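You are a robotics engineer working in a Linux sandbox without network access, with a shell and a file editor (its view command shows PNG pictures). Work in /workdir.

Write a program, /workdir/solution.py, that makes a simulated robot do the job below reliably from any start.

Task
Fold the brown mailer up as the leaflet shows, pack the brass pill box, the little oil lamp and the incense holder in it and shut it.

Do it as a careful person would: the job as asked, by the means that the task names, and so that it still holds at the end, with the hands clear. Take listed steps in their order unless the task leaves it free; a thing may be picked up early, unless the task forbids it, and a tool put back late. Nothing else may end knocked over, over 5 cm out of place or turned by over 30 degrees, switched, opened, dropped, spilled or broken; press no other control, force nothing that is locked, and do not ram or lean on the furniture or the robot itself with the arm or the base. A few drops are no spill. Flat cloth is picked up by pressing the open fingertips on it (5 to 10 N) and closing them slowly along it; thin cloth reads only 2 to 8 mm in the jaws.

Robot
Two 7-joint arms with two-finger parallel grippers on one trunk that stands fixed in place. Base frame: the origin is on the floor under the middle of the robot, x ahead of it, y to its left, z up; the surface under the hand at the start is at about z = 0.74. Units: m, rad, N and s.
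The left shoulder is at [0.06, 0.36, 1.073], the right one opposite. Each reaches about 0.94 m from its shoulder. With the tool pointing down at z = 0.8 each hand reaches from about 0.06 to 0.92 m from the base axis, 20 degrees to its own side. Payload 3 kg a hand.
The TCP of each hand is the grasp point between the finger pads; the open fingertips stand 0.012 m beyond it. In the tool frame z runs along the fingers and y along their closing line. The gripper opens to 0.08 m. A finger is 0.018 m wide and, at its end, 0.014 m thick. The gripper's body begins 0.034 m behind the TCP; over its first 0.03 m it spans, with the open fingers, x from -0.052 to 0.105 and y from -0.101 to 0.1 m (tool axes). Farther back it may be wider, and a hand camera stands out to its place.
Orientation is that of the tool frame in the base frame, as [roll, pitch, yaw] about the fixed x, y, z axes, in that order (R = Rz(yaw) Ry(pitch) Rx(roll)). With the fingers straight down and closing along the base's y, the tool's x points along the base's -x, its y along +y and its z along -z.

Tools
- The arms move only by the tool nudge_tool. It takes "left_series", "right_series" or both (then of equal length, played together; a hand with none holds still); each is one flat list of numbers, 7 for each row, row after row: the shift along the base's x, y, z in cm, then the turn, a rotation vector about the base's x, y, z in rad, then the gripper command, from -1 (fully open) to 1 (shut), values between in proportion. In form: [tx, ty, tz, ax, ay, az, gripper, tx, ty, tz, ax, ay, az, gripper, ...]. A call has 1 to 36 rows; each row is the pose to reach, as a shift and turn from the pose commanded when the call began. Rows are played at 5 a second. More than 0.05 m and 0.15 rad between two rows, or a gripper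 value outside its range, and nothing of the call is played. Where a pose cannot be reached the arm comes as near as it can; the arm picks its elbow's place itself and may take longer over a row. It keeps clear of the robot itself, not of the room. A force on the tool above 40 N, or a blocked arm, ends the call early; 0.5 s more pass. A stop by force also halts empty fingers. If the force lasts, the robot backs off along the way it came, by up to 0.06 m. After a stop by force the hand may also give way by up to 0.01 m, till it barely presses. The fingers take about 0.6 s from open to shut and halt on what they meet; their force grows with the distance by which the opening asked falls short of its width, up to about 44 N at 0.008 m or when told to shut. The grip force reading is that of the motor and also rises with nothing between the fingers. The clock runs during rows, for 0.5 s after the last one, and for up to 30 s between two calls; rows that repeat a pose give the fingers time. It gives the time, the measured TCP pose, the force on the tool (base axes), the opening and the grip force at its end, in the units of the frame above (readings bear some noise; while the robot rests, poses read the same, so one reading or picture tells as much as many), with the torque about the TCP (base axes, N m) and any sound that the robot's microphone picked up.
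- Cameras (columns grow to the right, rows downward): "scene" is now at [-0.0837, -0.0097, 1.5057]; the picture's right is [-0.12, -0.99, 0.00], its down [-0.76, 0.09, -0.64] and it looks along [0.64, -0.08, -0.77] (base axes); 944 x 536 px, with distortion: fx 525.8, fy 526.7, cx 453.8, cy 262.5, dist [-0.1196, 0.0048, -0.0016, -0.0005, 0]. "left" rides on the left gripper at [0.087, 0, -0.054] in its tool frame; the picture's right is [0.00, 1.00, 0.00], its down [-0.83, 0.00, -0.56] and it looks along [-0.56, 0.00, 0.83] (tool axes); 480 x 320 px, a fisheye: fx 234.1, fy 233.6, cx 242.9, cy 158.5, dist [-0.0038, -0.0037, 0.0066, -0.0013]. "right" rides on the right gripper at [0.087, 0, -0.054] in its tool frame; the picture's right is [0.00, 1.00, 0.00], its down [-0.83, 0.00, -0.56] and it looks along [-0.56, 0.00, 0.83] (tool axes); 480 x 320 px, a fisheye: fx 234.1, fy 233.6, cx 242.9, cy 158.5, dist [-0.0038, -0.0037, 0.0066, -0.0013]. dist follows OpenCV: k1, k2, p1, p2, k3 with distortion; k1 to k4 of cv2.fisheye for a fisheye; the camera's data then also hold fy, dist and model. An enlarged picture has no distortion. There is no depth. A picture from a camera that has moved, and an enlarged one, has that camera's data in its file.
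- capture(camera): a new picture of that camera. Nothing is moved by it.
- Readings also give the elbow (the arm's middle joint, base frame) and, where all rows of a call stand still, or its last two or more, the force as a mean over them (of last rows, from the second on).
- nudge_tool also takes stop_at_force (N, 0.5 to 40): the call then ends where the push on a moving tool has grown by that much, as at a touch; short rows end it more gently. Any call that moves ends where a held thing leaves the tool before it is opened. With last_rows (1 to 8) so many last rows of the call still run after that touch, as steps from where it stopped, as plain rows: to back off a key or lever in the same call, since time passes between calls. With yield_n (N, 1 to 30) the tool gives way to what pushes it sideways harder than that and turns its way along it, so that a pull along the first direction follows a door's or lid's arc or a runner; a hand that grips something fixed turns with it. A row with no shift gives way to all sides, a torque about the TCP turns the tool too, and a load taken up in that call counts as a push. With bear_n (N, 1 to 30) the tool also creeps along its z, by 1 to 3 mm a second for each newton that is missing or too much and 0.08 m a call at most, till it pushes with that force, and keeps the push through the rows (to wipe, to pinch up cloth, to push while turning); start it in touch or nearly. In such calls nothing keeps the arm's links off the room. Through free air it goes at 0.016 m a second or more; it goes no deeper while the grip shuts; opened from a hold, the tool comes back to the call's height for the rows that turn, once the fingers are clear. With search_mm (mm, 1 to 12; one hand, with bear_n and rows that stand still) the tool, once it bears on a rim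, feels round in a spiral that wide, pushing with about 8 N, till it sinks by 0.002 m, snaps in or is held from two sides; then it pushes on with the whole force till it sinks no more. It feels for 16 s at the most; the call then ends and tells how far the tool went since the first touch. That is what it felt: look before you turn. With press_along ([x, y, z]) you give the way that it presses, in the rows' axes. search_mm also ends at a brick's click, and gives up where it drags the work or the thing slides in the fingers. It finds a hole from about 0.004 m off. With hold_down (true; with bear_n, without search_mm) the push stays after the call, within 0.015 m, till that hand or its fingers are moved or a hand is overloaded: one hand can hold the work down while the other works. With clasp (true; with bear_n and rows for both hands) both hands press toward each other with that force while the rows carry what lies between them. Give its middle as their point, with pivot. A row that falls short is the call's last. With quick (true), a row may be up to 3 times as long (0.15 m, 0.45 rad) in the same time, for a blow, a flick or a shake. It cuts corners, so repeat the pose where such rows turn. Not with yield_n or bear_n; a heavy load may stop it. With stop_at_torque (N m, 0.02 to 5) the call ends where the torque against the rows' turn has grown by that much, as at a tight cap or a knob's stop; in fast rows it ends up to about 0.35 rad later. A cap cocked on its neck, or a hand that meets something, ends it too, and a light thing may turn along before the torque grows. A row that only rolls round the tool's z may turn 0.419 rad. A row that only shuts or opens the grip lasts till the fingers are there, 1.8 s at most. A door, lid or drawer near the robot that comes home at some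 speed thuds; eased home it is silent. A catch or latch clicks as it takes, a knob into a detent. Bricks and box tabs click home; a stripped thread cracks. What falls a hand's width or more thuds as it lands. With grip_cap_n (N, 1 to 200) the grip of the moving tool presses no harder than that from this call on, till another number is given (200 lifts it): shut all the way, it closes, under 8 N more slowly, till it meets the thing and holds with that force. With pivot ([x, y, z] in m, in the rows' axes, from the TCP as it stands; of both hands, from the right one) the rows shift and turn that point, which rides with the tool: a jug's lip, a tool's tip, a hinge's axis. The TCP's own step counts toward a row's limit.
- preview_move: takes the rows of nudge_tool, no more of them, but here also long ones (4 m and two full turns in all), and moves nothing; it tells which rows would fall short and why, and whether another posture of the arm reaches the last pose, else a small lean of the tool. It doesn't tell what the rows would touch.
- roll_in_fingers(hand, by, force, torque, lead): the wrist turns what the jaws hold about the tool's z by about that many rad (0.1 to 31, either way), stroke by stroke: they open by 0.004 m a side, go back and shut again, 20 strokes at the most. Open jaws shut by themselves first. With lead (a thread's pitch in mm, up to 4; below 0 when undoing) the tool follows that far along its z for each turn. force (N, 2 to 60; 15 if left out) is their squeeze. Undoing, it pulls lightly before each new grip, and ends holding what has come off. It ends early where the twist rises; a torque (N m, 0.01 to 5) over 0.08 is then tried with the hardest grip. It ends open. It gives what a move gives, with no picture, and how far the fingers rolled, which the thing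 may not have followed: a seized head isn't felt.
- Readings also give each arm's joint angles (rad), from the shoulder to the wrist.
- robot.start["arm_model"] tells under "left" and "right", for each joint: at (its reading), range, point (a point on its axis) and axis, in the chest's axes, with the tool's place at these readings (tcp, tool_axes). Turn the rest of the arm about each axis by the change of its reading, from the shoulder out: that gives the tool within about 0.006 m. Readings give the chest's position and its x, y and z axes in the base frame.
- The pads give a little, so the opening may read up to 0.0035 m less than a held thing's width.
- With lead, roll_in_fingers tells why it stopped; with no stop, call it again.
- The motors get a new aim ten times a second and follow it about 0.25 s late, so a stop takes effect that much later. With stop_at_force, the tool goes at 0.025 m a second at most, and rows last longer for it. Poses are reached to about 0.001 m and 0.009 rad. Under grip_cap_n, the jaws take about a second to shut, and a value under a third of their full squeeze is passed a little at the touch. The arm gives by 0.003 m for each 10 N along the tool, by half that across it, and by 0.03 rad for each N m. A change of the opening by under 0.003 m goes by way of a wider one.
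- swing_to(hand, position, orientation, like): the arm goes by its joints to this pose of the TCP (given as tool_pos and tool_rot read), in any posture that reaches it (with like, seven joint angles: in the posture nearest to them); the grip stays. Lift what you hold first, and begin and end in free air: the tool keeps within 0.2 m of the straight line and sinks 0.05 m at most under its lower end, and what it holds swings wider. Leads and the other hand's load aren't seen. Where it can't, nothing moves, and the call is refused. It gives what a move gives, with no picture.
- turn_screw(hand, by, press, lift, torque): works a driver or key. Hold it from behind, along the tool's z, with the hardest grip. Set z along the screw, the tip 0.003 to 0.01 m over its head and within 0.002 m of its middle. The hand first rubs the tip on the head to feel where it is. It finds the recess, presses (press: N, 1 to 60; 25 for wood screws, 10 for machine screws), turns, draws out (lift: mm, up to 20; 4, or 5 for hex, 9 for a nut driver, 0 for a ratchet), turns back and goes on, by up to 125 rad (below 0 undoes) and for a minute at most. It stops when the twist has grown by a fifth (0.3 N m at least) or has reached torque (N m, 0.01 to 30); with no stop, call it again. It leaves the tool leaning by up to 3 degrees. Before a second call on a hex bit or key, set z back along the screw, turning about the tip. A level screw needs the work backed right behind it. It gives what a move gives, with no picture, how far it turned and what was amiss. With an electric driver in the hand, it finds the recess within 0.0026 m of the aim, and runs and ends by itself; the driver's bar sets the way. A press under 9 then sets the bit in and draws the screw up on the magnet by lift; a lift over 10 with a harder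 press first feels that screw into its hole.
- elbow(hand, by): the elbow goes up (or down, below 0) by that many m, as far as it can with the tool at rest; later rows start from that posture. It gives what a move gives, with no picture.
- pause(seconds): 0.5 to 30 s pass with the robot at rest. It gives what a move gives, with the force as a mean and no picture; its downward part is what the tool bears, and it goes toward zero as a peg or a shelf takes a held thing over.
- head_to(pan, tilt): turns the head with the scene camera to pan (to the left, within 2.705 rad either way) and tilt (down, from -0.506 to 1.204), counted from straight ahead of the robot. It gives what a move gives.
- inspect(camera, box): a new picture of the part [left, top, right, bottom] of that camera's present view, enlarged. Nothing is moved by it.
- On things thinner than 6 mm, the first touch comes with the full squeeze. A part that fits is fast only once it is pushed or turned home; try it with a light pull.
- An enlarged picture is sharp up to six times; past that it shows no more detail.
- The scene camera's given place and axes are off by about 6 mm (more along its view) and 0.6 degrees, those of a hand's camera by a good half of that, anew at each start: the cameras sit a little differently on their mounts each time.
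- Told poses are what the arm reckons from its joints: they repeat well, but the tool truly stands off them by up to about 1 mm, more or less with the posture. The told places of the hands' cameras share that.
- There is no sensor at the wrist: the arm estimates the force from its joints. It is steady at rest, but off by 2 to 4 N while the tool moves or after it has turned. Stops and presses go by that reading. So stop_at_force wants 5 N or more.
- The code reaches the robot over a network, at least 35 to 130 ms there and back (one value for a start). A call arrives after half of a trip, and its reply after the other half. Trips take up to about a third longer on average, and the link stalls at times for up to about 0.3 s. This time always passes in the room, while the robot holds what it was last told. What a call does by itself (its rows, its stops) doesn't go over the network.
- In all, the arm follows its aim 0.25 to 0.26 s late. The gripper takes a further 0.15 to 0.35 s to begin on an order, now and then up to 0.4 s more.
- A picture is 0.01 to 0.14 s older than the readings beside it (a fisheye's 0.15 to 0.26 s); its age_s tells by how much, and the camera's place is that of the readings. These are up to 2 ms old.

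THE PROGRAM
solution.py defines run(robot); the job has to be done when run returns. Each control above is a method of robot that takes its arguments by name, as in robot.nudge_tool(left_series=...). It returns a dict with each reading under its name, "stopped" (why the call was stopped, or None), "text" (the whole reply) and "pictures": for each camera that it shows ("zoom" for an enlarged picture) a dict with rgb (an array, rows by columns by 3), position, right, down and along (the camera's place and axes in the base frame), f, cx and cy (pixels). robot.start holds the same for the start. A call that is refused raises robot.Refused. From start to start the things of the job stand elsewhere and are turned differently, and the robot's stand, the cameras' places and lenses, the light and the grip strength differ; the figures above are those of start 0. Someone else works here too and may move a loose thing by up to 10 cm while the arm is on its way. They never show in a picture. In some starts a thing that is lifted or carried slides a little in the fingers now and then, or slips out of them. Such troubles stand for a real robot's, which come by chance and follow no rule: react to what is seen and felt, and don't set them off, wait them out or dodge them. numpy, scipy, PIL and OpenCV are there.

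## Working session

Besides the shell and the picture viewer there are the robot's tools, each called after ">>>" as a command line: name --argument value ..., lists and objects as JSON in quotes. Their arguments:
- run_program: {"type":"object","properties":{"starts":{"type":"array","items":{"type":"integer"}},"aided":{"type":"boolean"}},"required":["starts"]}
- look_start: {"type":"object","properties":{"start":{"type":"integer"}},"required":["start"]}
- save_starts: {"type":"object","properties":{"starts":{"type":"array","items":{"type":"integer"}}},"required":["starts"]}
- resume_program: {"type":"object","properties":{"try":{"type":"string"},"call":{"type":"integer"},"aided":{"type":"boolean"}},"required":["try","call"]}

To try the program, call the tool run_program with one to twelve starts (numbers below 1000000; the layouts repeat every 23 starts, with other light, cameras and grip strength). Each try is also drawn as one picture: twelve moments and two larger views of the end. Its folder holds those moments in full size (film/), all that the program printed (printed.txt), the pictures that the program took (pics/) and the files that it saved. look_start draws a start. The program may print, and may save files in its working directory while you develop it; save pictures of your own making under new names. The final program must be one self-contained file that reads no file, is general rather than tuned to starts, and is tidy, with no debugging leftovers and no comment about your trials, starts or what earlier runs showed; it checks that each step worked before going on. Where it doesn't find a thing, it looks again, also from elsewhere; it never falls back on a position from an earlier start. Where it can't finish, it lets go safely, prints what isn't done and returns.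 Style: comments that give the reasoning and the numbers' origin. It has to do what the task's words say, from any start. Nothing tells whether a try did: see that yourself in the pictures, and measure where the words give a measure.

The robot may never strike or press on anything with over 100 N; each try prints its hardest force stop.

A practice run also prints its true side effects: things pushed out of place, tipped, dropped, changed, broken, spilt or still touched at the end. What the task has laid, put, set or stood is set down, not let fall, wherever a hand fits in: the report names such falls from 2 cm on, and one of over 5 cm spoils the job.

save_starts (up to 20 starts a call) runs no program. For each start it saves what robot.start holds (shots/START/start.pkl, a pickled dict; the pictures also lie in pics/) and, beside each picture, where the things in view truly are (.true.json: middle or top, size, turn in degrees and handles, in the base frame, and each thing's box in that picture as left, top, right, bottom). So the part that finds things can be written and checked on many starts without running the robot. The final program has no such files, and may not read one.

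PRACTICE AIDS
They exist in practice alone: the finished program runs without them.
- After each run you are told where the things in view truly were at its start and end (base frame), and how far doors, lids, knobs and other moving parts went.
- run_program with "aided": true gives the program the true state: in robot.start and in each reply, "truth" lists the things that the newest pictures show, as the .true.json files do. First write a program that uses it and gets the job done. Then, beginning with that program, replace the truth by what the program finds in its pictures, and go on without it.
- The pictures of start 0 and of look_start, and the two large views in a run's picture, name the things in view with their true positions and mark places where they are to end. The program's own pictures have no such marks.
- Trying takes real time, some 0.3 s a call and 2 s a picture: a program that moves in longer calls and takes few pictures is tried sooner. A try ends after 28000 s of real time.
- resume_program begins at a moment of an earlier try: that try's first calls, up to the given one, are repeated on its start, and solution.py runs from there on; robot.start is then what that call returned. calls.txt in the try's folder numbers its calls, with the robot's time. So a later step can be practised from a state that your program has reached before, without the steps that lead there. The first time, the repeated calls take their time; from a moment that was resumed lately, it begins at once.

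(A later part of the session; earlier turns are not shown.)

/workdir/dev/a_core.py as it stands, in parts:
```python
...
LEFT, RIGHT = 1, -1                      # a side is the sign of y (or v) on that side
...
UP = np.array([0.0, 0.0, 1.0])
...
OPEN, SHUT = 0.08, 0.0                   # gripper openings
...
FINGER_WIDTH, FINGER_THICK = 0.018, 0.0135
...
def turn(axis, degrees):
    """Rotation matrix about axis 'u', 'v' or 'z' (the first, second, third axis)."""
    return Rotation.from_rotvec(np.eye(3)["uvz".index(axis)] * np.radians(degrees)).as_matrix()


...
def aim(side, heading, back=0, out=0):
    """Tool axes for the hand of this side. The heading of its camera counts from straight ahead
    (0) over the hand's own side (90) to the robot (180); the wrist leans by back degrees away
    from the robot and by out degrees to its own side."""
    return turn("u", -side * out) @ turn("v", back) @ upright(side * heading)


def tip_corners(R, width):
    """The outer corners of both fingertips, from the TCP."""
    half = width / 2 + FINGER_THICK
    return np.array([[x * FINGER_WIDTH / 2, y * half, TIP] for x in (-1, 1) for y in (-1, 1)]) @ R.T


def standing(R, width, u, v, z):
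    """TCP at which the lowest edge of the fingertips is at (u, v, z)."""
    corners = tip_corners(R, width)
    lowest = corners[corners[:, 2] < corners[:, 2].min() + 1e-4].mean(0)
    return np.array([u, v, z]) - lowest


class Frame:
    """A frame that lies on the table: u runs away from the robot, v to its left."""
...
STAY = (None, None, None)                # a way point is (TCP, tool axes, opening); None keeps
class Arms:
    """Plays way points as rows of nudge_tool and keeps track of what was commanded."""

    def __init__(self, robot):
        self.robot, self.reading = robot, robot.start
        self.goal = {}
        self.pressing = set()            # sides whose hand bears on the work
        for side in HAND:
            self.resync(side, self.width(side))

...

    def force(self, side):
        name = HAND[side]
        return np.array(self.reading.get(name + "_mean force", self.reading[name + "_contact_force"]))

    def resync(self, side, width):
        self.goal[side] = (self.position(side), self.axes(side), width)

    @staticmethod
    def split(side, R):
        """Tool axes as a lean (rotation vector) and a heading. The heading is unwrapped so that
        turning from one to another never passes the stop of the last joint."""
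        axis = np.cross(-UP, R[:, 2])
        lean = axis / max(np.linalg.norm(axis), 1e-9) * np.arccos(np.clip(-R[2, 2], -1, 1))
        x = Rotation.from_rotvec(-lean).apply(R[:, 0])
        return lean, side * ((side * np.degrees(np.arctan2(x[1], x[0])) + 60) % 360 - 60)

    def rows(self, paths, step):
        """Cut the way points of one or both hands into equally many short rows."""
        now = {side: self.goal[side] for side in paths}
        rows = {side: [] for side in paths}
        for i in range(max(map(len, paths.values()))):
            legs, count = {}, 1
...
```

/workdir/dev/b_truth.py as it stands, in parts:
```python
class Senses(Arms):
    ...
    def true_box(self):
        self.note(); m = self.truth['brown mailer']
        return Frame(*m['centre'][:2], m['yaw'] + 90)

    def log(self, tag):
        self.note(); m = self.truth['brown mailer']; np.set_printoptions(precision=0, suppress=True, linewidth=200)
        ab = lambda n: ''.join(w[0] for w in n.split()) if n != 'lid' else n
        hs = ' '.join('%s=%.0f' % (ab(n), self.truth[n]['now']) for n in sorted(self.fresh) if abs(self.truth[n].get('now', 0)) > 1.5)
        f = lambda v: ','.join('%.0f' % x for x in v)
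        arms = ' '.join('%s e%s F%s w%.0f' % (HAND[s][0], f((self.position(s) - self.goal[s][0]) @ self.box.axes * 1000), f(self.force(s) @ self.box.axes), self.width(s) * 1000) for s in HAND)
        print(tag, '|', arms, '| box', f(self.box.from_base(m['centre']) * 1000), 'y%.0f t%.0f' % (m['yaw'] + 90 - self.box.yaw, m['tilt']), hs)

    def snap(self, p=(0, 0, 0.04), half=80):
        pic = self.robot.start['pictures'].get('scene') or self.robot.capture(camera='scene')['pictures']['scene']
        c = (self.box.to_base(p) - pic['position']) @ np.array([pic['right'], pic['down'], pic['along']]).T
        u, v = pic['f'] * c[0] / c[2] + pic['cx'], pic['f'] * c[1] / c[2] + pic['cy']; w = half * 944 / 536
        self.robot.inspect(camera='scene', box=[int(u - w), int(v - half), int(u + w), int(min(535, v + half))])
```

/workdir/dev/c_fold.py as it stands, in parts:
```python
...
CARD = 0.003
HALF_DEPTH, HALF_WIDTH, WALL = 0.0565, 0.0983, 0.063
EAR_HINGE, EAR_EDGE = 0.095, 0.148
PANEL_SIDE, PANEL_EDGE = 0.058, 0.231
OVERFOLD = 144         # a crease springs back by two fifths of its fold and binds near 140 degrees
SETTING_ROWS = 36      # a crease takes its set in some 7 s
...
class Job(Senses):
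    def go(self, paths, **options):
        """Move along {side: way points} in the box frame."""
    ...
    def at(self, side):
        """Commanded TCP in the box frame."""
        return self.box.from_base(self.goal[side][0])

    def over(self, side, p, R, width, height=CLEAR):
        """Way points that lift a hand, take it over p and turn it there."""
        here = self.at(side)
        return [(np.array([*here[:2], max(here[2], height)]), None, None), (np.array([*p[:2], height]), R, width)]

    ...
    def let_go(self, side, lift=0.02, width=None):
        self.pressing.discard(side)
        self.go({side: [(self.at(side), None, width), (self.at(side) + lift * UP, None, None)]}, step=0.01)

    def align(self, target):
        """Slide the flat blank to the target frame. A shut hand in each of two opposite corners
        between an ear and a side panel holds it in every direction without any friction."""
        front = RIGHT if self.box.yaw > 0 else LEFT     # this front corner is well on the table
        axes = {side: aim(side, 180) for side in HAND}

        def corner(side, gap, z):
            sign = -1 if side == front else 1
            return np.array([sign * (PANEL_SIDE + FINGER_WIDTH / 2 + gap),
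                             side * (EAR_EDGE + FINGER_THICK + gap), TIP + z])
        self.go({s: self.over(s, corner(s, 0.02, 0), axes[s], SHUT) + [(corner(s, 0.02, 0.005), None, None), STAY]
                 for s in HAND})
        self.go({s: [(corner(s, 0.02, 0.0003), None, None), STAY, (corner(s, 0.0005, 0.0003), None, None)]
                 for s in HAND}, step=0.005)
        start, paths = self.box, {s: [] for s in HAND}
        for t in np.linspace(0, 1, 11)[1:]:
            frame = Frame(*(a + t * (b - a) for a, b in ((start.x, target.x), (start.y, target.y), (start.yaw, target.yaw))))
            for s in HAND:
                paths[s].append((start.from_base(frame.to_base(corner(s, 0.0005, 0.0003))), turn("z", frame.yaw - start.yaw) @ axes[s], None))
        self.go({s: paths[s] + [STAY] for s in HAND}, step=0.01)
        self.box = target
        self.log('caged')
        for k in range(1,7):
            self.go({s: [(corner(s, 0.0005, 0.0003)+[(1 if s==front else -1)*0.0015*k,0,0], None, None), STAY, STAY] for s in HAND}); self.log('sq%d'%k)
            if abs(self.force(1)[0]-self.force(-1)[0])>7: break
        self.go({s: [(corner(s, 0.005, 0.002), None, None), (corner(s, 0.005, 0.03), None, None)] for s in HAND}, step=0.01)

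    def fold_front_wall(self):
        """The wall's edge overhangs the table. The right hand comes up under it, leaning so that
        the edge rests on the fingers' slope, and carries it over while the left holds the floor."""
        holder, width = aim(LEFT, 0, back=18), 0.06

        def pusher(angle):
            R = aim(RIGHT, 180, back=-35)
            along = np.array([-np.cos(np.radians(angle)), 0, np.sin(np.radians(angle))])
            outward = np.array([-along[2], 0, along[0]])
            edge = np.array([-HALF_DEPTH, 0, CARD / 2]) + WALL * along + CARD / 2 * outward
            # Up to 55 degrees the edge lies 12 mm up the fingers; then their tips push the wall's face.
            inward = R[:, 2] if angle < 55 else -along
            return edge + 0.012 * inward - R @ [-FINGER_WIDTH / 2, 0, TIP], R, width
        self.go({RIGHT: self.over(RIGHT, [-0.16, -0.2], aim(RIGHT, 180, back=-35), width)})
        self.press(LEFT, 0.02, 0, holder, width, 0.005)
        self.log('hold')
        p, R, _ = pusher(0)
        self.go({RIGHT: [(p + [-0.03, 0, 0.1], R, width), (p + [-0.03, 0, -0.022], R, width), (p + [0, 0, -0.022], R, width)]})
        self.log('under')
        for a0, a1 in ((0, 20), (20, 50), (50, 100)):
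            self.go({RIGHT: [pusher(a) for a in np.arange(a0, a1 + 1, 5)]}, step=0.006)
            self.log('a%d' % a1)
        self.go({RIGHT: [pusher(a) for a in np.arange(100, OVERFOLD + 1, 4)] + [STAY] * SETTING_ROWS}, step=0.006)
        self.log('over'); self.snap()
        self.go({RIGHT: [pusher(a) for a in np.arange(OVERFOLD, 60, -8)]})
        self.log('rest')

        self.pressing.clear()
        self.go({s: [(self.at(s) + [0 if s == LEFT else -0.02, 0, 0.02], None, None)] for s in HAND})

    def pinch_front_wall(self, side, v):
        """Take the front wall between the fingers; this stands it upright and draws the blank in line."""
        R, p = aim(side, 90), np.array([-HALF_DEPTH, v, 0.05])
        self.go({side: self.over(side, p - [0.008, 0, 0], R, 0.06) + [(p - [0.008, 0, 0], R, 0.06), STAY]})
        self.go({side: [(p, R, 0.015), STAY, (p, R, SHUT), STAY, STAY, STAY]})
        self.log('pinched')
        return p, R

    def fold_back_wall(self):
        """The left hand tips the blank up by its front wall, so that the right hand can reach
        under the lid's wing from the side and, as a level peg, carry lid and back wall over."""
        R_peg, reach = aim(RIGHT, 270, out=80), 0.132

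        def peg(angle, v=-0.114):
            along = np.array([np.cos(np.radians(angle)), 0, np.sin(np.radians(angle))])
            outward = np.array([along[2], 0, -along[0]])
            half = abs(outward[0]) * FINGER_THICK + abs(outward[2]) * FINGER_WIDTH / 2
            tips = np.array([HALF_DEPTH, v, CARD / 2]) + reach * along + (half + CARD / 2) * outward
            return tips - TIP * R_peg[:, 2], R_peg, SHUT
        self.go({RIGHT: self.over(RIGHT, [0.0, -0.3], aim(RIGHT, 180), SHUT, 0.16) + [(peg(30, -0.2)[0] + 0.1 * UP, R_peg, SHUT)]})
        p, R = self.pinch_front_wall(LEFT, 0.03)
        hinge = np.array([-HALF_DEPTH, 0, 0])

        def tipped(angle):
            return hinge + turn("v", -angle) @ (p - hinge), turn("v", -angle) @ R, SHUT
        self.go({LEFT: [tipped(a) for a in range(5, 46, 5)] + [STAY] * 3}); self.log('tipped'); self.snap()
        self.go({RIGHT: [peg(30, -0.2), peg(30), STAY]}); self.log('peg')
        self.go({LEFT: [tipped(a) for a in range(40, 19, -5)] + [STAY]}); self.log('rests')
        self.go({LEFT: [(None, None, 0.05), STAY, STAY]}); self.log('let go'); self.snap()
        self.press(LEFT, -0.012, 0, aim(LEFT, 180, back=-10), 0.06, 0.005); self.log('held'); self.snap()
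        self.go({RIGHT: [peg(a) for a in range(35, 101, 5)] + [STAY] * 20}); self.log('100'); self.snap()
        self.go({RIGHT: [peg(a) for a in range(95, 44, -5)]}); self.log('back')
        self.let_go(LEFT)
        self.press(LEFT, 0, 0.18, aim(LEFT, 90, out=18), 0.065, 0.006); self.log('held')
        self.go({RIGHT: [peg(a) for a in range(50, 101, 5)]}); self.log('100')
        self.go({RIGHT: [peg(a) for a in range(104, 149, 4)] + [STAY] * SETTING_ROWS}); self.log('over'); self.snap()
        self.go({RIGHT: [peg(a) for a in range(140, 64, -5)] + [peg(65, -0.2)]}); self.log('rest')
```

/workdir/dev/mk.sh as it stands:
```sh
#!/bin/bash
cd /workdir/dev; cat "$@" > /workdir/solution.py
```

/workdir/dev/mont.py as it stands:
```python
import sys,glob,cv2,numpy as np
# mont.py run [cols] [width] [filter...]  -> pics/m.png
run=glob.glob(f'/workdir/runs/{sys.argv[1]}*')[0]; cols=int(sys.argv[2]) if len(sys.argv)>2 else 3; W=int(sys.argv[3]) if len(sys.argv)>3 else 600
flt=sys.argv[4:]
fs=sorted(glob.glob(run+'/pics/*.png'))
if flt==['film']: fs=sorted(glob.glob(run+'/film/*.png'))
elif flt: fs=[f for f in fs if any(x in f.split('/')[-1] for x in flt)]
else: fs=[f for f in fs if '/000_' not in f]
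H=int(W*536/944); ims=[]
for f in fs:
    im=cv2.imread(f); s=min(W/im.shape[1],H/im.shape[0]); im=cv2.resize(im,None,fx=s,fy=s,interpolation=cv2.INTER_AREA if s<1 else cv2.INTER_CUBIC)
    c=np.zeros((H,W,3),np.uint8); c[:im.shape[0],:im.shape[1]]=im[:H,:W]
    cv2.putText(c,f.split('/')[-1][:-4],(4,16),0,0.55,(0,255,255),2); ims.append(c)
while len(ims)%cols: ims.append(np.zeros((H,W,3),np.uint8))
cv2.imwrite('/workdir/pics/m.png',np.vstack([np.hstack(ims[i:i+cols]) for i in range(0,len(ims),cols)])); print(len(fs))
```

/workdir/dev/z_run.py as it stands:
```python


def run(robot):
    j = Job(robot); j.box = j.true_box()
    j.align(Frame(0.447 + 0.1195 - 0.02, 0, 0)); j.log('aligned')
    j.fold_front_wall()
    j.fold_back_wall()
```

>>> run_program --starts '[9]' --aided true

```text
start 9: the program ran to its end; ended at 127 s after 43 calls; force stops 0; side effects: mailer left inner is still touched; picture: runs/024_start9/film.png
truly, at the start (base frame, m): brown mailer middle [0.574, 0.016, 0.741], turned -95.0 degrees; brass pill box middle [0.748, 0.362, 0.751], turned 105.0 degrees; brown mailer inside top [0.578, 0.016, 0.743], turned -95.0 degrees; little oil lamp middle [0.58, -0.299, 0.75], turned 128.0 degrees; incense holder middle [0.791, -0.204, 0.751], turned 92.0 degrees; brown mailer right inner wall middle [0.557, -0.182, 0.741], turned to 0.0 degrees (shut 90.0, open 0.0); brown mailer left inner wall middle [0.592, 0.215, 0.741], turned to 0.0 degrees (shut 90.0, open 0.0); brown mailer right wall top middle [0.56, -0.148, 0.741], turned to 0.0 degrees (shut 90.0, open 0.0); brown mailer left wall top middle [0.589, 0.181, 0.741], turned to 0.0 degrees (shut 90.0, open 0.0); brown mailer right back ear middle [0.65,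 -0.111, 0.741], turned to 0.0 degrees (shut 90.0, open 0.0); brown mailer right outer wall middle [0.563, -0.113, 0.741], turned to -0.0 degrees (shut 90.0, open 0.0); brown mailer left outer wall middle [0.586, 0.146, 0.741], turned to -0.0 degrees (shut 90.0, open 0.0); brown mailer left back ear middle [0.671, 0.128, 0.741], turned to 0.0 degrees (shut 90.0, open 0.0); brown mailer right lid wing middle [0.739, -0.109, 0.741], turned to 0.0 degrees (shut 90.0, open 0.0); brown mailer left front ear middle [0.498, 0.143, 0.741], turned to -0.0 degrees (shut 90.0, open 0.0); brown mailer right front ear middle [0.477, -0.096, 0.741], turned to -0.0 degrees (shut 90.0, open 0.0)
truly, at the end (base frame, m): brown mailer middle [0.548, 0.002, 0.742], turned -90.0 degrees; brass pill box middle [0.748, 0.362, 0.751], turned 105.0 degrees; brown mailer inside top [0.552, 0.002, 0.743], turned -90.0 degrees; little oil lamp middle [0.58, -0.299, 0.75], turned 128.0 degrees; incense holder middle [0.791, -0.204, 0.751], turned 92.0 degrees; brown mailer left wall top middle [0.548, 0.167, 0.741], turned to -0.5 degrees (shut 90.0, open 0.0); brown mailer left inner wall middle [0.548, 0.201, 0.741], turned to 0.6 degrees (shut 90.0, open 0.0); brown mailer left outer wall middle [0.548, 0.132, 0.742], turned to -0.0 degrees (shut 90.0, open 0.0); brown mailer left front ear middle [0.48, 0.122, 0.77], turned to -1.2 degrees (shut 90.0, open 0.0); brown mailer left back ear middle [0.635, 0.122, 0.742], turned to 0.3 degrees (shut 90.0, open 0.0); brown mailer right back ear middle [0.634, -0.118, 0.742], turned to 0.0 degrees (shut 90.0, open 0.0); brown mailer right lid wing middle [0.722, -0.109, 0.742], turned to 0.1 degrees (shut 90.0, open 0.0); brown mailer right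 inner wall middle [0.547, -0.197, 0.742], turned to -0.0 degrees (shut 90.0, open 0.0); brown mailer right wall top middle [0.547, -0.163, 0.742], turned to 0.0 degrees (shut 90.0, open 0.0); brown mailer front wall middle [0.48, 0.002, 0.771], turned to 69.5 degrees (shut 90.0, open 0.0); brown mailer left lid wing middle [0.723, 0.112, 0.742], turned to 0.2 degrees (shut 90.0, open 0.0)
truly, parts that move: brown mailer right inner wall turns from 90 (shut) to 0 (open) degrees: 0 at the start, 0 to 0 on the way, -0 at the end; brown mailer left inner wall turns from 90 (shut) to 0 (open) degrees: 0 at the start, 0 to 0.6 on the way, 0.6 at the end; brown mailer right wall top turns from 90 (shut) to 0 (open) degrees: 0 at the start, 0 to 0 on the way, 0 at the end; brown mailer left wall top turns from 90 (shut) to 0 (open) degrees: 0 at the start, -0.5 to 0 on the way, -0.5 at the end; brown mailer right back ear turns from 90 (shut) to 0 (open) degrees: 0 at the start, 0 to 0.1 on the way, 0 at the end; brown mailer right outer wall turns from 90 (shut) to 0 (open) degrees: -0 at the start, -0 to 0.4 on the way, 0.1 at the end; brown mailer left outer wall turns from 90 (shut) to 0 (open) degrees: -0 at the start, -0 to 0.4 on the way, -0 at the end; brown mailer left back ear turns from 90 (shut) to 0 (open) degrees: 0 at the start, 0 to 0.3 on the way, 0.3 at the end
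caged | l e-0,0,0 F0,-1,0 w0 r e1,-0,0 F1,-2,0 w0 | box 5,0,1 y-1 t0 
sq1 | l e-1,0,0 F-1,-0,-0 w0 r e1,-1,0 F1,-2,0 w0 | box 5,0,2 y-2 t0 
sq2 | l e-1,1,0 F-3,1,0 w0 r e1,-1,0 F3,-4,-0 w0 | box 5,0,2 y-2 t0 
sq3 | l e-1,2,0 F-4,2,0 w0 r e2,-2,0 F2,-5,0 w0 | box 6,0,2 y-3 t0 
sq4 | l e-1,2,-0 F-5,3,2 w0 r e1,-3,1 F3,-7,-0 w0 | box 5,-1,2 y-3 t0 
aligned | l e-0,-0,0 F0,-3,-1 w0 r e0,-0,-1 F0,0,0 w0 | box 5,0,1 y-2 t0 
hold | l e-0,0,5 F-8,3,16 w60 r e0,0,-0 F-1,-0,-1 w60 | box 5,0,1 y-2 t0 
under | l e0,-0,5 F-7,2,17 w60 r e-0,0,-1 F-3,-1,-2 w60 | box 5,0,1 y-2 t0 
a20 | l e1,-0,5 F-5,1,16 w60 r e-1,-0,-0 F-3,-2,-4 w60 | box 6,-1,2 y-2 t1 fw=12
a50 | l e3,-0,5 F0,-1,13 w60 r e-1,-1,0 F-7,-2,-2 w60 | box 9,0,1 y-2 t0 fw=44
a100 | l e3,-0,5 F-0,-1,13 w60 r e-1,-0,1 F-5,-1,3 w60 | box 9,0,1 y-2 t0 fw=91
over | l e3,-0,5 F-0,-1,12 w60 r e-0,-0,3 F-1,-2,4 w60 | box 9,0,1 y-2 t0 fw=136 lfe=-3 rfe=-3
rest | l e3,-0,5 F-1,-1,13 w60 r e0,0,0 F-0,-2,-1 w60 | box 8,0,1 y-2 t0 fw=80
pinched | l e-0,0,0 F-3,-2,3 w3 r e0,-0,-0 F2,0,-2 w0 | box -0,2,2 y0 t0 fw=90
tipped | l e-1,-0,1 F-2,1,5 w3 r e0,-0,-0 F1,2,-2 w0 | box -0,2,2 y0 t0 fw=45
peg | l e-0,-0,1 F-3,0,6 w3 r e0,1,0 F3,0,-1 w0 | box -0,2,2 y0 t0 fw=45
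rests | l e0,-0,1 F-3,0,4 w3 r e0,1,0 F1,1,-1 w0 | box 1,2,2 y0 t0 fw=70
let go | l e-0,-0,0 F-1,0,2 w50 r e0,0,0 F2,0,-1 w0 | box 1,2,2 y0 t0 fw=70
held | l e0,0,5 F-4,2,12 w60 r e-0,0,0 F1,2,-0 w0 | box 1,2,1 y0 t0 fw=70
100 | l e0,-0,5 F-4,2,12 w60 r e0,1,-0 F2,1,-1 w0 | box 1,2,1 y0 t0 fw=70
back | l e0,-0,5 F-4,1,12 w60 r e-0,0,0 F2,1,-3 w0 | box 1,2,1 y0 t0 fw=70
held | l e0,-0,6 F-7,-1,19 w66 r e-1,-0,-0 F2,2,-2 w0 | box 1,2,2 y0 t0 
100 | l e0,-0,5 F-6,-0,19 w66 r e0,-0,-0 F2,0,-1 w0 | box 1,2,2 y0 t0 
over | l e0,-0,5 F-7,0,19 w66 r e0,0,0 F2,1,-2 w0 | box 1,2,2 y0 t0 fw=70
rest | l e0,-0,5 F-6,1,18 w66 r e0,0,-0 F3,1,-3 w0 | box 2,2,2 y0 t0 fw=70
```

```bash
cd /workdir/dev
python3 - <<'EOF'
s=open('c_fold.py').read()
a=s.index("        for k in range(1,7):"); z=s.index("        self.go({s: [(corner(s, 0.005, 0.002)")
s=s[:a]+s[z:]
s=s.replace("PANEL_SIDE, PANEL_EDGE = 0.058, 0.231","PANEL_EDGE, WING_EDGE = 0.231, 0.142")
s=s.replace("sign * (PANEL_SIDE + FINGER_WIDTH / 2 + gap)","sign * (HALF_DEPTH + FINGER_WIDTH / 2 + gap)").replace("side * (EAR_EDGE + FINGER_THICK + gap)","side * (EAR_EDGE + FINGER_THICK + gap - 0.001)").replace("corner(s, 0.0005, 0.0003)","corner(s, 0, 0.0003)")
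s=s.replace("OVERFOLD = 144 ","OVERFOLD = 142 ")
a=s.index("        self.go({RIGHT: self.over(RIGHT, [0.0, -0.3]"); z=s.index("        self.go({LEFT: [(None, None, 0.05), STAY, STAY]})")
s=s[:a]+'''        R_hook = aim(RIGHT, 270, out=45)
        hook = standing(R_hook, SHUT, 0.187, -WING_EDGE + 0.01, 0.002)
        self.go({RIGHT: self.over(RIGHT, [0.0, -0.3], aim(RIGHT, 180), SHUT, 0.16) + [(hook + [0, -0.04, 0.1], R_hook, SHUT)]})
        p, R = self.pinch_front_wall(LEFT, 0.03)
        self.go({LEFT: [self.rolled(p, R, LEFT, 8), STAY]}, step=0.01); self.log('rolled'); self.snap()
        self.go({RIGHT: [(hook + [0, -0.04, 0], None, None), (hook, None, None), STAY]}); self.log('hook'); self.snap()
        self.go({RIGHT: [peg(30), STAY], LEFT: [(p, R, SHUT)]}, step=0.008); self.log('peg'); self.snap()
'''+s[z:]
s=s.replace("    def fold_back_wall(self):",'''    @staticmethod
    def rolled(p, R, side, angle):
        """The way point at which a hand that pinches at (p, R) has rolled the blank up on its edge of this side."""
        edge, roll = np.array([0, side * PANEL_EDGE, 0]), turn("u", -side * angle)
        return edge + roll @ (p - edge), roll @ R, SHUT

    def fold_back_wall(self):''')
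open('c_fold.py','w').write(s)
EOF
./mk.sh a_core.py b_truth.py c_fold.py z_run.py
```

```text
(no output)
```

>>> run_program --starts '[9]' --aided true

```text
start 9: the program ran to its end; ended at 118 s after 41 calls; force stops 0; side effects: mailer left inner is still touched; picture: runs/025_start9/film.png
truly, at the start (base frame, m): brown mailer middle [0.574, 0.016, 0.741], turned -95.0 degrees; brass pill box middle [0.748, 0.362, 0.751], turned 105.0 degrees; brown mailer inside top [0.578, 0.016, 0.743], turned -95.0 degrees; little oil lamp middle [0.58, -0.299, 0.75], turned 128.0 degrees; incense holder middle [0.791, -0.204, 0.751], turned 92.0 degrees; brown mailer right inner wall middle [0.557, -0.182, 0.741], turned to 0.0 degrees (shut 90.0, open 0.0); brown mailer left inner wall middle [0.592, 0.215, 0.741], turned to 0.0 degrees (shut 90.0, open 0.0); brown mailer right wall top middle [0.56, -0.148, 0.741], turned to 0.0 degrees (shut 90.0, open 0.0); brown mailer left wall top middle [0.589, 0.181, 0.741], turned to 0.0 degrees (shut 90.0, open 0.0); brown mailer right back ear middle [0.65, -0.111, 0.741], turned to 0.0 degrees (shut 90.0, open 0.0); brown mailer right outer wall middle [0.563, -0.113, 0.741], turned to -0.0 degrees (shut 90.0, open 0.0); brown mailer left outer wall middle [0.586, 0.146, 0.741], turned to -0.0 degrees (shut 90.0, open 0.0); brown mailer left back ear middle [0.671, 0.128, 0.741], turned to 0.0 degrees (shut 90.0, open 0.0); brown mailer right lid wing middle [0.739, -0.109, 0.741], turned to 0.0 degrees (shut 90.0, open 0.0); brown mailer left front ear middle [0.498, 0.143, 0.741], turned to -0.0 degrees (shut 90.0, open 0.0); brown mailer right front ear middle [0.477, -0.096, 0.741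], turned to -0.0 degrees (shut 90.0, open 0.0)
truly, at the end (base frame, m): brown mailer middle [0.531, -0.001, 0.741], turned -94.0 degrees; brass pill box middle [0.748, 0.362, 0.751], turned 105.0 degrees; brown mailer inside top [0.535, -0.001, 0.743], turned -94.0 degrees; little oil lamp middle [0.58, -0.299, 0.75], turned 128.0 degrees; incense holder middle [0.791, -0.204, 0.751], turned 92.0 degrees; brown mailer left wall top middle [0.542, 0.164, 0.741], turned to -0.5 degrees (shut 90.0, open 0.0); brown mailer left inner wall middle [0.544, 0.198, 0.741], turned to 0.6 degrees (shut 90.0, open 0.0); brown mailer left outer wall middle [0.54, 0.129, 0.741], turned to -0.0 degrees (shut 90.0, open 0.0); brown mailer left back ear middle [0.603, 0.115, 0.771], turned to -1.4 degrees (shut 90.0, open 0.0); brown mailer left front ear middle [0.476, 0.123, 0.771], turned to -1.2 degrees (shut 90.0, open 0.0); brown mailer right lid wing middle [0.601, -0.115, 0.858], turned to 12.2 degrees (shut 90.0, open 0.0); brown mailer left lid wing middle [0.621, 0.104, 0.857], turned to -0.8 degrees (shut 90.0, open 0.0); brown mailer right back ear middle [0.586, -0.125, 0.771], turned to -1.0 degrees (shut 90.0, open 0.0); brown mailer back wall middle [0.595, -0.005, 0.772], turned to 76.6 degrees (shut 90.0, open 0.0); brown mailer front wall middle [0.469, 0.004, 0.772], turned to 79.0 degrees (shut 90.0, open 0.0); brown mailer right inner wall middle [0.517, -0.199, 0.742], turned to -0.0 degrees (shut 90.0, open 0.0)
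truly, parts that move: brown mailer right inner wall turns from 90 (shut) to 0 (open) degrees: 0 at the start, 0 to 0 on the way, -0 at the end; brown mailer left inner wall turns from 90 (shut) to 0 (open) degrees: 0 at the start, 0 to 1 on the way, 0.6 at the end; brown mailer right wall top turns from 90 (shut) to 0 (open) degrees: 0 at the start, -0.1 to 0 on the way, -0.1 at the end; brown mailer left wall top turns from 90 (shut) to 0 (open) degrees: 0 at the start, -0.5 to 0.8 on the way, -0.5 at the end; brown mailer right back ear turns from 90 (shut) to 0 (open) degrees: 0 at the start, -1 to 0.2 on the way, -1 at the end; brown mailer right outer wall turns from 90 (shut) to 0 (open) degrees: -0 at the start, -0.3 to 0.3 on the way, -0.3 at the end; brown mailer left outer wall turns from 90 (shut) to 0 (open) degrees: -0 at the start, -0 to 2.2 on the way, -0 at the end; brown mailer left back ear turns from 90 (shut) to 0 (open) degrees: 0 at the start, -2.3 to 0.1 on the way, -1.4 at the end
caged | l e-0,1,-0 F-1,1,0 w0 r e0,-1,0 F2,-3,-0 w0 | box 1,0,2 y0 t0 
aligned | l e0,0,-0 F-2,-3,-2 w0 r e-0,0,-1 F-0,0,-1 w0 | box 1,0,2 y0 t0 
hold | l e0,-0,5 F-9,2,16 w60 r e-0,0,1 F-2,-2,-1 w60 | box 1,0,1 y0 t0 
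under | l e1,-1,5 F-7,0,16 w60 r e0,0,-0 F-2,-2,-0 w60 | box 1,-1,1 y0 t0 
a20 | l e2,-1,6 F-5,1,16 w60 r e-1,0,-1 F-4,-1,-4 w60 | box 2,-1,3 y0 t2 bw=2 fw=12
a50 | l e3,-1,5 F-0,-2,13 w60 r e-2,-0,-0 F-5,-1,-3 w60 | box 4,-1,3 y0 t1 fw=44
a100 | l e3,-1,5 F-0,-2,13 w60 r e-1,-0,1 F-4,-2,1 w60 | box 4,-1,1 y0 t0 fw=94
over | l e3,-1,5 F-0,-2,12 w60 r e-0,-0,2 F-2,-1,5 w60 | box 4,-1,1 y0 t0 fw=135 lfe=-2 rfe=-2
rest | l e3,-1,5 F-1,-2,13 w60 r e0,1,1 F-1,-1,-0 w60 | box 4,-1,1 y0 t0 fw=80
pinched | l e0,-0,0 F-3,-2,2 w3 r e-0,0,0 F3,0,-2 w0 | box 1,-1,2 y0 t0 fw=90
rolled | l e-0,-0,-0 F-3,0,2 w3 r e-0,0,0 F3,-0,-2 w0 | box 1,2,30 y0 t8 fw=86 low=2
hook | l e-0,-0,-0 F-3,0,3 w3 r e0,0,-1 F2,1,-1 w0 | box 1,2,30 y0 t9 fw=87 low=2
peg | l e0,0,0 F-2,-1,4 w3 r e-0,-0,-0 F3,-0,-4 w0 | box -1,0,17 y1 t16 fw=105 rlw=5
let go | l e-0,0,-0 F-2,-2,3 w50 r e-0,-0,-0 F3,0,-3 w0 | box -1,0,19 y0 t14 fw=79 rlw=4
held | l e2,-0,5 F-1,0,15 w61 r e-0,-0,-1 F2,-0,-4 w0 | box -0,1,2 y1 t1 bw=22 fw=79 lid=6 rlw=16
100 | l e1,-1,5 F-1,1,13 w60 r e-0,-0,0 F3,1,-2 w0 | box -0,0,1 y1 t0 bw=94 fw=79 lid=6 rlw=11
back | l e1,-1,5 F-2,1,13 w60 r e-1,0,0 F1,2,-2 w0 | box -0,0,1 y1 t0 bw=47 fw=79 rlw=4
held | l e0,-0,6 F-6,-1,19 w66 r e-1,0,-0 F2,1,-3 w0 | box -0,0,2 y1 t0 bw=47 rlw=4
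100 | l e0,-0,6 F-6,-1,19 w66 r e-0,1,1 F4,1,-1 w0 | box -1,1,10 y1 t4 low=2 lid=3 rlw=10
over | l e1,0,6 F-4,0,18 w66 r e-0,-1,-0 F3,-2,-1 w0 | box -15,0,6 y-4 t2 lbe=-2 low=2 rlw=26
rest | l e1,0,6 F-4,1,18 w66 r e-0,0,-0 F3,3,-1 w0 | box -15,-1,2 y-4 t0 bw=77 fw=79 rlw=12
```

```bash
cd /workdir/dev
python3 - <<'EOF'
s=open('c_fold.py').read()
s=s.replace("aim(LEFT, 90, out=18), 0.065, 0.006)","aim(LEFT, 90, out=18), 0.074, 0.008)")
s=s.replace("[peg(a) for a in range(104, 149, 4)] + [STAY] * SETTING_ROWS}); self.log('over'); self.snap()","[peg(a) for a in range(105, 131, 5)]}); self.log('130')\n        self.go({RIGHT: [peg(a) for a in range(134, 143, 4)] + [STAY] * SETTING_ROWS}); self.log('over'); self.snap()")
s=s.replace("; self.log('rolled'); self.snap()","").replace("; self.log('hook'); self.snap()","").replace("self.log('peg'); self.snap()","self.log('peg')").replace("; self.log('let go'); self.snap()","").replace("self.log('held'); self.snap()","self.log('held')").replace("self.log('100'); self.snap()","self.log('100')").replace("; self.log('back')","")
s=s.replace("""        self.log('under')
""","").replace("""        self.log('hold')
""","").replace("""        self.log('caged')
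""","")
s=s.replace("""        for a0, a1 in ((0, 20), (20, 50), (50, 100)):
            self.go({RIGHT: [pusher(a) for a in np.arange(a0, a1 + 1, 5)]}, step=0.006)
            self.log('a%d' % a1)
""","""        self.go({RIGHT: [pusher(a) for a in range(0, 100, 5)]}, step=0.006)
""")
s=s.replace("self.log('over'); self.snap()\n        self.go({RIGHT: [pusher","self.log('over')\n        self.go({RIGHT: [pusher")
s=s.replace("def pinch_front_wall(self, side, v):","def pinch_front_wall(self, side, v, out=0):").replace("R, p = aim(side, 90), np.array([-HALF_DEPTH, v, 0.05])","R, p = aim(side, 90, out=out), np.array([-HALF_DEPTH, v, 0.05])")
s+='''        self.let_go(LEFT)

    def hold_front_wall(self, side):
        """Pinch the front wall near this side, leaning out to leave the other hand room."""
        p, R = self.pinch_front_wall(side, side * 0.07, out=30)
        self.go({side: [(p - 0.001 * UP, R, SHUT)]})
        self.pressing.add(side)
        return p, R

    def release_front_wall(self, side):
        self.pressing.discard(side)
        here = self.at(side)
        self.go({side: [(None, None, 0.045), STAY, STAY, (here + [0, side * 0.03, 0.05], None, None), (here + [0, side * 0.2, 0.12], None, None)]})

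    def fold_ears(self, side):
        """Swing both ears of this side far into the box with the shut fingers."""
        def finger(end, angle, R, radius, z):
            """end is -1 for the front ear and 1 for the back one."""
            a = np.radians(angle)
            along, outward = np.array([-end * np.sin(a), side * np.cos(a), 0]), np.array([end * np.cos(a), side * np.sin(a), 0])
            hinge = np.array([end * HALF_DEPTH, side * EAR_HINGE, z])
            corners = tip_corners(R, SHUT)
            middle = corners.mean(0)
            return hinge + radius * along + (CARD / 2 - ((corners - middle) @ outward).min()) * outward - middle, R, SHUT

        R = aim(side, 180, out=10)
        start = finger(-1, -20, R, 0.036, 0.038)
        self.go({side: self.over(side, *start) + [start]})
        self.go({side: [finger(-1, a, R, 0.036, 0.038) for a in range(-10, 91, 10)]}); self.log('fe90')
        self.go({side: [finger(-1, a, R, 0.036, 0.038) for a in range(100, 141, 10)] + [STAY] * SETTING_ROWS}); self.log('fe'); self.snap()
        self.go({side: [finger(-1, a, R, 0.036, 0.038) for a in range(130, 59, -10)]}); self.log('fe rest')

        R = aim(side, 270, out=65)
        radius = lambda a: np.interp(a, [45, 120], [0.038, 0.026])
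        start = finger(1, -30, R, 0.05, 0.033)
        self.go({side: self.over(side, [0.0, side * 0.25], R, SHUT) + [(start[0] + [0, side * 0.05, 0.03], R, SHUT), start]})
        self.go({side: [finger(1, a, R, radius(a), 0.033) for a in range(-20, 51, 10)]}); self.log('be50'); self.snap()
        self.go({side: [finger(1, a, R, radius(a), 0.033) for a in range(60, 91, 10)]}); self.log('be90')
        self.go({side: [finger(1, a, R, radius(a), 0.033) for a in range(100, 141, 10)] + [STAY] * SETTING_ROWS}); self.log('be'); self.snap()
        self.go({side: [finger(1, a, R, radius(a), 0.033) for a in range(130, 79, -10)] + [(np.array([0, side * 0.25, 0.08]), None, None)]}); self.log('be rest')
'''
open('c_fold.py','w').write(s)
s=open('z_run.py').read()+"""    j.go({LEFT: j.over(LEFT, [-0.06, 0.2], aim(LEFT, 90), 0.06)}); j.box = j.true_box(); j.log('moved')
    j.box = Frame(j.box.x, j.box.y, 0)
    j.hold_front_wall(LEFT)
    j.fold_ears(RIGHT)
"""; open('z_run.py','w').write(s)
EOF
./mk.sh a_core.py b_truth.py c_fold.py z_run.py
```

```text
(no output)
```

>>> run_program --starts '[9]' --aided true

```text
start 9: the program ran to its end; ended at 170 s after 52 calls; force stops 0; side effects: mailer front is still touched; picture: runs/026_start9/film.png
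truly, at the start (base frame, m): brown mailer middle [0.574, 0.016, 0.741], turned -95.0 degrees; brass pill box middle [0.748, 0.362, 0.751], turned 105.0 degrees; brown mailer inside top [0.578, 0.016, 0.743], turned -95.0 degrees; little oil lamp middle [0.58, -0.299, 0.75], turned 128.0 degrees; incense holder middle [0.791, -0.204, 0.751], turned 92.0 degrees; brown mailer right inner wall middle [0.557, -0.182, 0.741], turned to 0.0 degrees (shut 90.0, open 0.0); brown mailer left inner wall middle [0.592, 0.215, 0.741], turned to 0.0 degrees (shut 90.0, open 0.0); brown mailer right wall top middle [0.56, -0.148, 0.741], turned to 0.0 degrees (shut 90.0, open 0.0); brown mailer left wall top middle [0.589, 0.181, 0.741], turned to 0.0 degrees (shut 90.0, open 0.0); brown mailer right back ear middle [0.65, -0.111, 0.741], turned to 0.0 degrees (shut 90.0, open 0.0); brown mailer right outer wall middle [0.563, -0.113, 0.741], turned to -0.0 degrees (shut 90.0, open 0.0); brown mailer left outer wall middle [0.586, 0.146, 0.741], turned to -0.0 degrees (shut 90.0, open 0.0); brown mailer left back ear middle [0.671, 0.128, 0.741], turned to 0.0 degrees (shut 90.0, open 0.0); brown mailer right lid wing middle [0.739, -0.109, 0.741], turned to 0.0 degrees (shut 90.0, open 0.0); brown mailer left front ear middle [0.498, 0.143, 0.741], turned to -0.0 degrees (shut 90.0, open 0.0); brown mailer right front ear middle [0.477, -0.096, 0.741], turned to -0.0 degrees (shut 90.0, open 0.0)
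truly, at the end (base frame, m): brown mailer middle [0.543, 0.003, 0.742], turned -90.0 degrees; brass pill box middle [0.748, 0.362, 0.751], turned 105.0 degrees; brown mailer inside top [0.547, 0.003, 0.743], turned -90.0 degrees; little oil lamp middle [0.58, -0.299, 0.75], turned 128.0 degrees; incense holder middle [0.791, -0.204, 0.751], turned 92.0 degrees; brown mailer left front ear middle [0.485, 0.123, 0.772], turned to -1.1 degrees (shut 90.0, open 0.0); brown mailer front wall middle [0.486, 0.003, 0.773], turned to 89.8 degrees (shut 90.0, open 0.0); brown mailer right inner wall middle [0.543, -0.196, 0.742], turned to 0.5 degrees (shut 90.0, open 0.0); brown mailer left outer wall middle [0.542, 0.133, 0.742], turned to 0.6 degrees (shut 90.0, open 0.0); brown mailer right wall top middle [0.543, -0.162, 0.742], turned to 0.7 degrees (shut 90.0, open 0.0); brown mailer left wall top middle [0.542, 0.168, 0.742], turned to -0.4 degrees (shut 90.0, open 0.0); brown mailer left back ear middle [0.608, 0.123, 0.77], turned to -1.2 degrees (shut 90.0, open 0.0); brown mailer back wall middle [0.608, 0.003, 0.772], turned to 73.2 degrees (shut 90.0, open 0.0); brown mailer right outer wall middle [0.543, -0.127, 0.742], turned to 0.0 degrees (shut 90.0, open 0.0); brown mailer left inner wall middle [0.542, 0.202, 0.742], turned to 0.4 degrees (shut 90.0, open 0.0); brown mailer right back ear middle [0.586, -0.103, 0.777], turned to 64.0 degrees (shut 90.0, open 0.0)
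truly, parts that move: brown mailer right inner wall turns from 90 (shut) to 0 (open) degrees: 0 at the start, -0.1 to 0.5 on the way, 0.5 at the end; brown mailer left inner wall turns from 90 (shut) to 0 (open) degrees: 0 at the start, 0 to 2.9 on the way, 0.4 at the end; brown mailer right wall top turns from 90 (shut) to 0 (open) degrees: 0 at the start, -0.1 to 0.7 on the way, 0.7 at the end; brown mailer left wall top turns from 90 (shut) to 0 (open) degrees: 0 at the start, -0.8 to 2.1 on the way, -0.4 at the end; brown mailer right back ear turns from 90 (shut) to 0 (open) degrees: 0 at the start, 0 to 110 on the way, 64 at the end; brown mailer right outer wall turns from 90 (shut) to 0 (open) degrees: -0 at the start, -1.1 to 0.4 on the way, 0 at the end; brown mailer left outer wall turns from 90 (shut) to 0 (open) degrees: -0 at the start, -1.1 to 2.3 on the way, 0.6 at the end; brown mailer left back ear turns from 90 (shut) to 0 (open) degrees: 0 at the start, -1.6 to 0.1 on the way, -1.2 at the end
aligned | l e-1,0,0 F-2,-3,-2 w0 r e0,0,-0 F-1,0,-2 w0 | box 1,0,2 y0 t0 
over | l e3,-1,5 F0,-2,13 w60 r e-1,-0,2 F-2,-2,3 w60 | box 4,-1,1 y0 t0 fw=135 lfe=-2 rfe=-2
rest | l e3,-1,5 F-1,-2,13 w60 r e-0,0,-0 F-1,-1,-1 w60 | box 4,-1,1 y0 t0 fw=80
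pinched | l e0,0,-0 F-3,-1,2 w3 r e-0,0,0 F2,1,-2 w0 | box 1,0,2 y0 t0 fw=90
peg | l e0,0,0 F-2,0,3 w3 r e0,-0,0 F1,2,-2 w0 | box -0,0,17 y0 t16 fw=105 rlw=5
held | l e2,0,6 F-3,1,15 w61 r e-0,0,-0 F1,0,-3 w0 | box 1,1,2 y1 t1 bw=22 fw=79 lid=6 rlw=16
100 | l e2,0,5 F-1,0,12 w61 r e0,-0,0 F4,1,0 w0 | box -0,1,1 y1 t0 bw=94 fw=79 lid=6 rlw=11
held | l e0,-0,7 F-9,0,24 w73 r e-0,0,0 F3,1,-2 w0 | box -0,1,2 y1 t0 bw=47 rlw=4
100 | l e0,-0,7 F-8,0,24 w73 r e-0,0,-0 F4,2,-2 w0 | box -0,1,9 y1 t4 low=2 lid=3 rlw=10
130 | l e1,-1,7 F-8,0,23 w73 r e0,-0,0 F6,0,-0 w0 | box -4,0,13 y0 t4 liw=3 llw=-8 lwt=2 rlw=27
over | l e1,-1,7 F-7,0,23 w73 r e0,-0,-0 F4,-0,-2 w0 | box -4,0,8 y0 t3 lbe=-2 rlw=37
rest | l e1,-1,7 F-6,-2,22 w73 r e0,1,-0 F3,0,-2 w0 | box -4,0,2 y0 t0 bw=74 rlw=19
moved | l e0,1,-0 F-0,-2,2 w60 r e0,1,-0 F3,1,-1 w0 | box 0,0,1 y0 t0 rlw=19
pinched | l e-0,-0,-0 F-3,-0,2 w3 r e0,1,-0 F3,2,-2 w0 | box 1,2,2 y0 t0 bw=70 fw=90 rlw=18
fe90 | l e0,0,1 F-3,0,2 w3 r e0,0,0 F-1,-1,-2 w0 | box 2,4,2 y1 t0 fw=89 rfe=84 rlw=18
fe | l e-0,0,1 F-3,-0,3 w3 r e1,1,-0 F-1,-2,-0 w0 | box 1,3,2 y0 t0 bw=68 fw=90 rfe=136 rlw=18
fe rest | l e-0,-0,0 F-2,-1,4 w3 r e1,-0,0 F-0,1,0 w0 | box 1,3,2 y0 t0 bw=68 fw=90 rfe=80
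be50 | l e-0,0,0 F-5,-3,3 w3 r e0,-1,0 F6,-1,-4 w0 | box -3,1,3 y-2 t1 fw=92 rbe=37 rfe=80 rlw=18
be90 | l e1,1,0 F-4,-0,3 w3 r e-0,-2,0 F4,-3,-0 w0 | box 2,4,2 y1 t0 bw=90 fw=90 rbe=82 rfe=80 rlw=48
be | l e0,1,0 F-3,2,3 w3 r e-0,-2,0 F2,-3,-1 w0 | box 3,5,2 y1 t0 bw=86 fw=90 rbe=110 rfe=80 rlw=69
be rest | l e-0,-0,0 F-3,-1,2 w3 r e0,-1,0 F3,2,-3 w0 | box 1,3,2 y0 t0 bw=73 fw=90 rbe=64
```

```bash
cd /workdir/dev; python3 mont.py 026 3 620 zoom; cat ../runs/026_start9/calls.txt | tr '\n' ';' | sed 's/nudge_tool//g'
```

```text
4
1 3.2 s ;2 5.5 s ;3 8.4 s ;4 9.8 s ;5 16.8 s ;6 24.6 s ;7 26.4 s ;8 29.3 s ;9 34.5 s ;10 42.4 s ;11 45.3 s ;12 48.2 s ;13 49.2 s ;14 55.9 s ;15 60.8 s ;16 63.1 s ;17 64.5 s ;18 66.4 s ;19 68.5 s ;20 70.3 s ;21 75.7 s ;22 77.6 s ;23 85.1 s ;24 88.0 s ;25 89.4 s ;26 94.5 s ;27 96.7 s ;28 99.6 s ;29 101.4 s ;30 109.3 s ;31 110.5 s ;32 110.7 s inspect;33 115.9 s ;34 117.4 s ;35 119.4 s ;36 121.9 s ;37 124.3 s ;38 125.2 s ;39 130.6 s ;40 134.3 s ;41 142.5 s ;42 144.2 s ;43 144.3 s inspect;44 146.6 s ;45 153.6 s ;46 155.9 s ;47 156.0 s inspect;48 157.5 s ;49 165.4 s ;50 167.1 s ;51 167.2 s inspect;52 170.0 s ;
```

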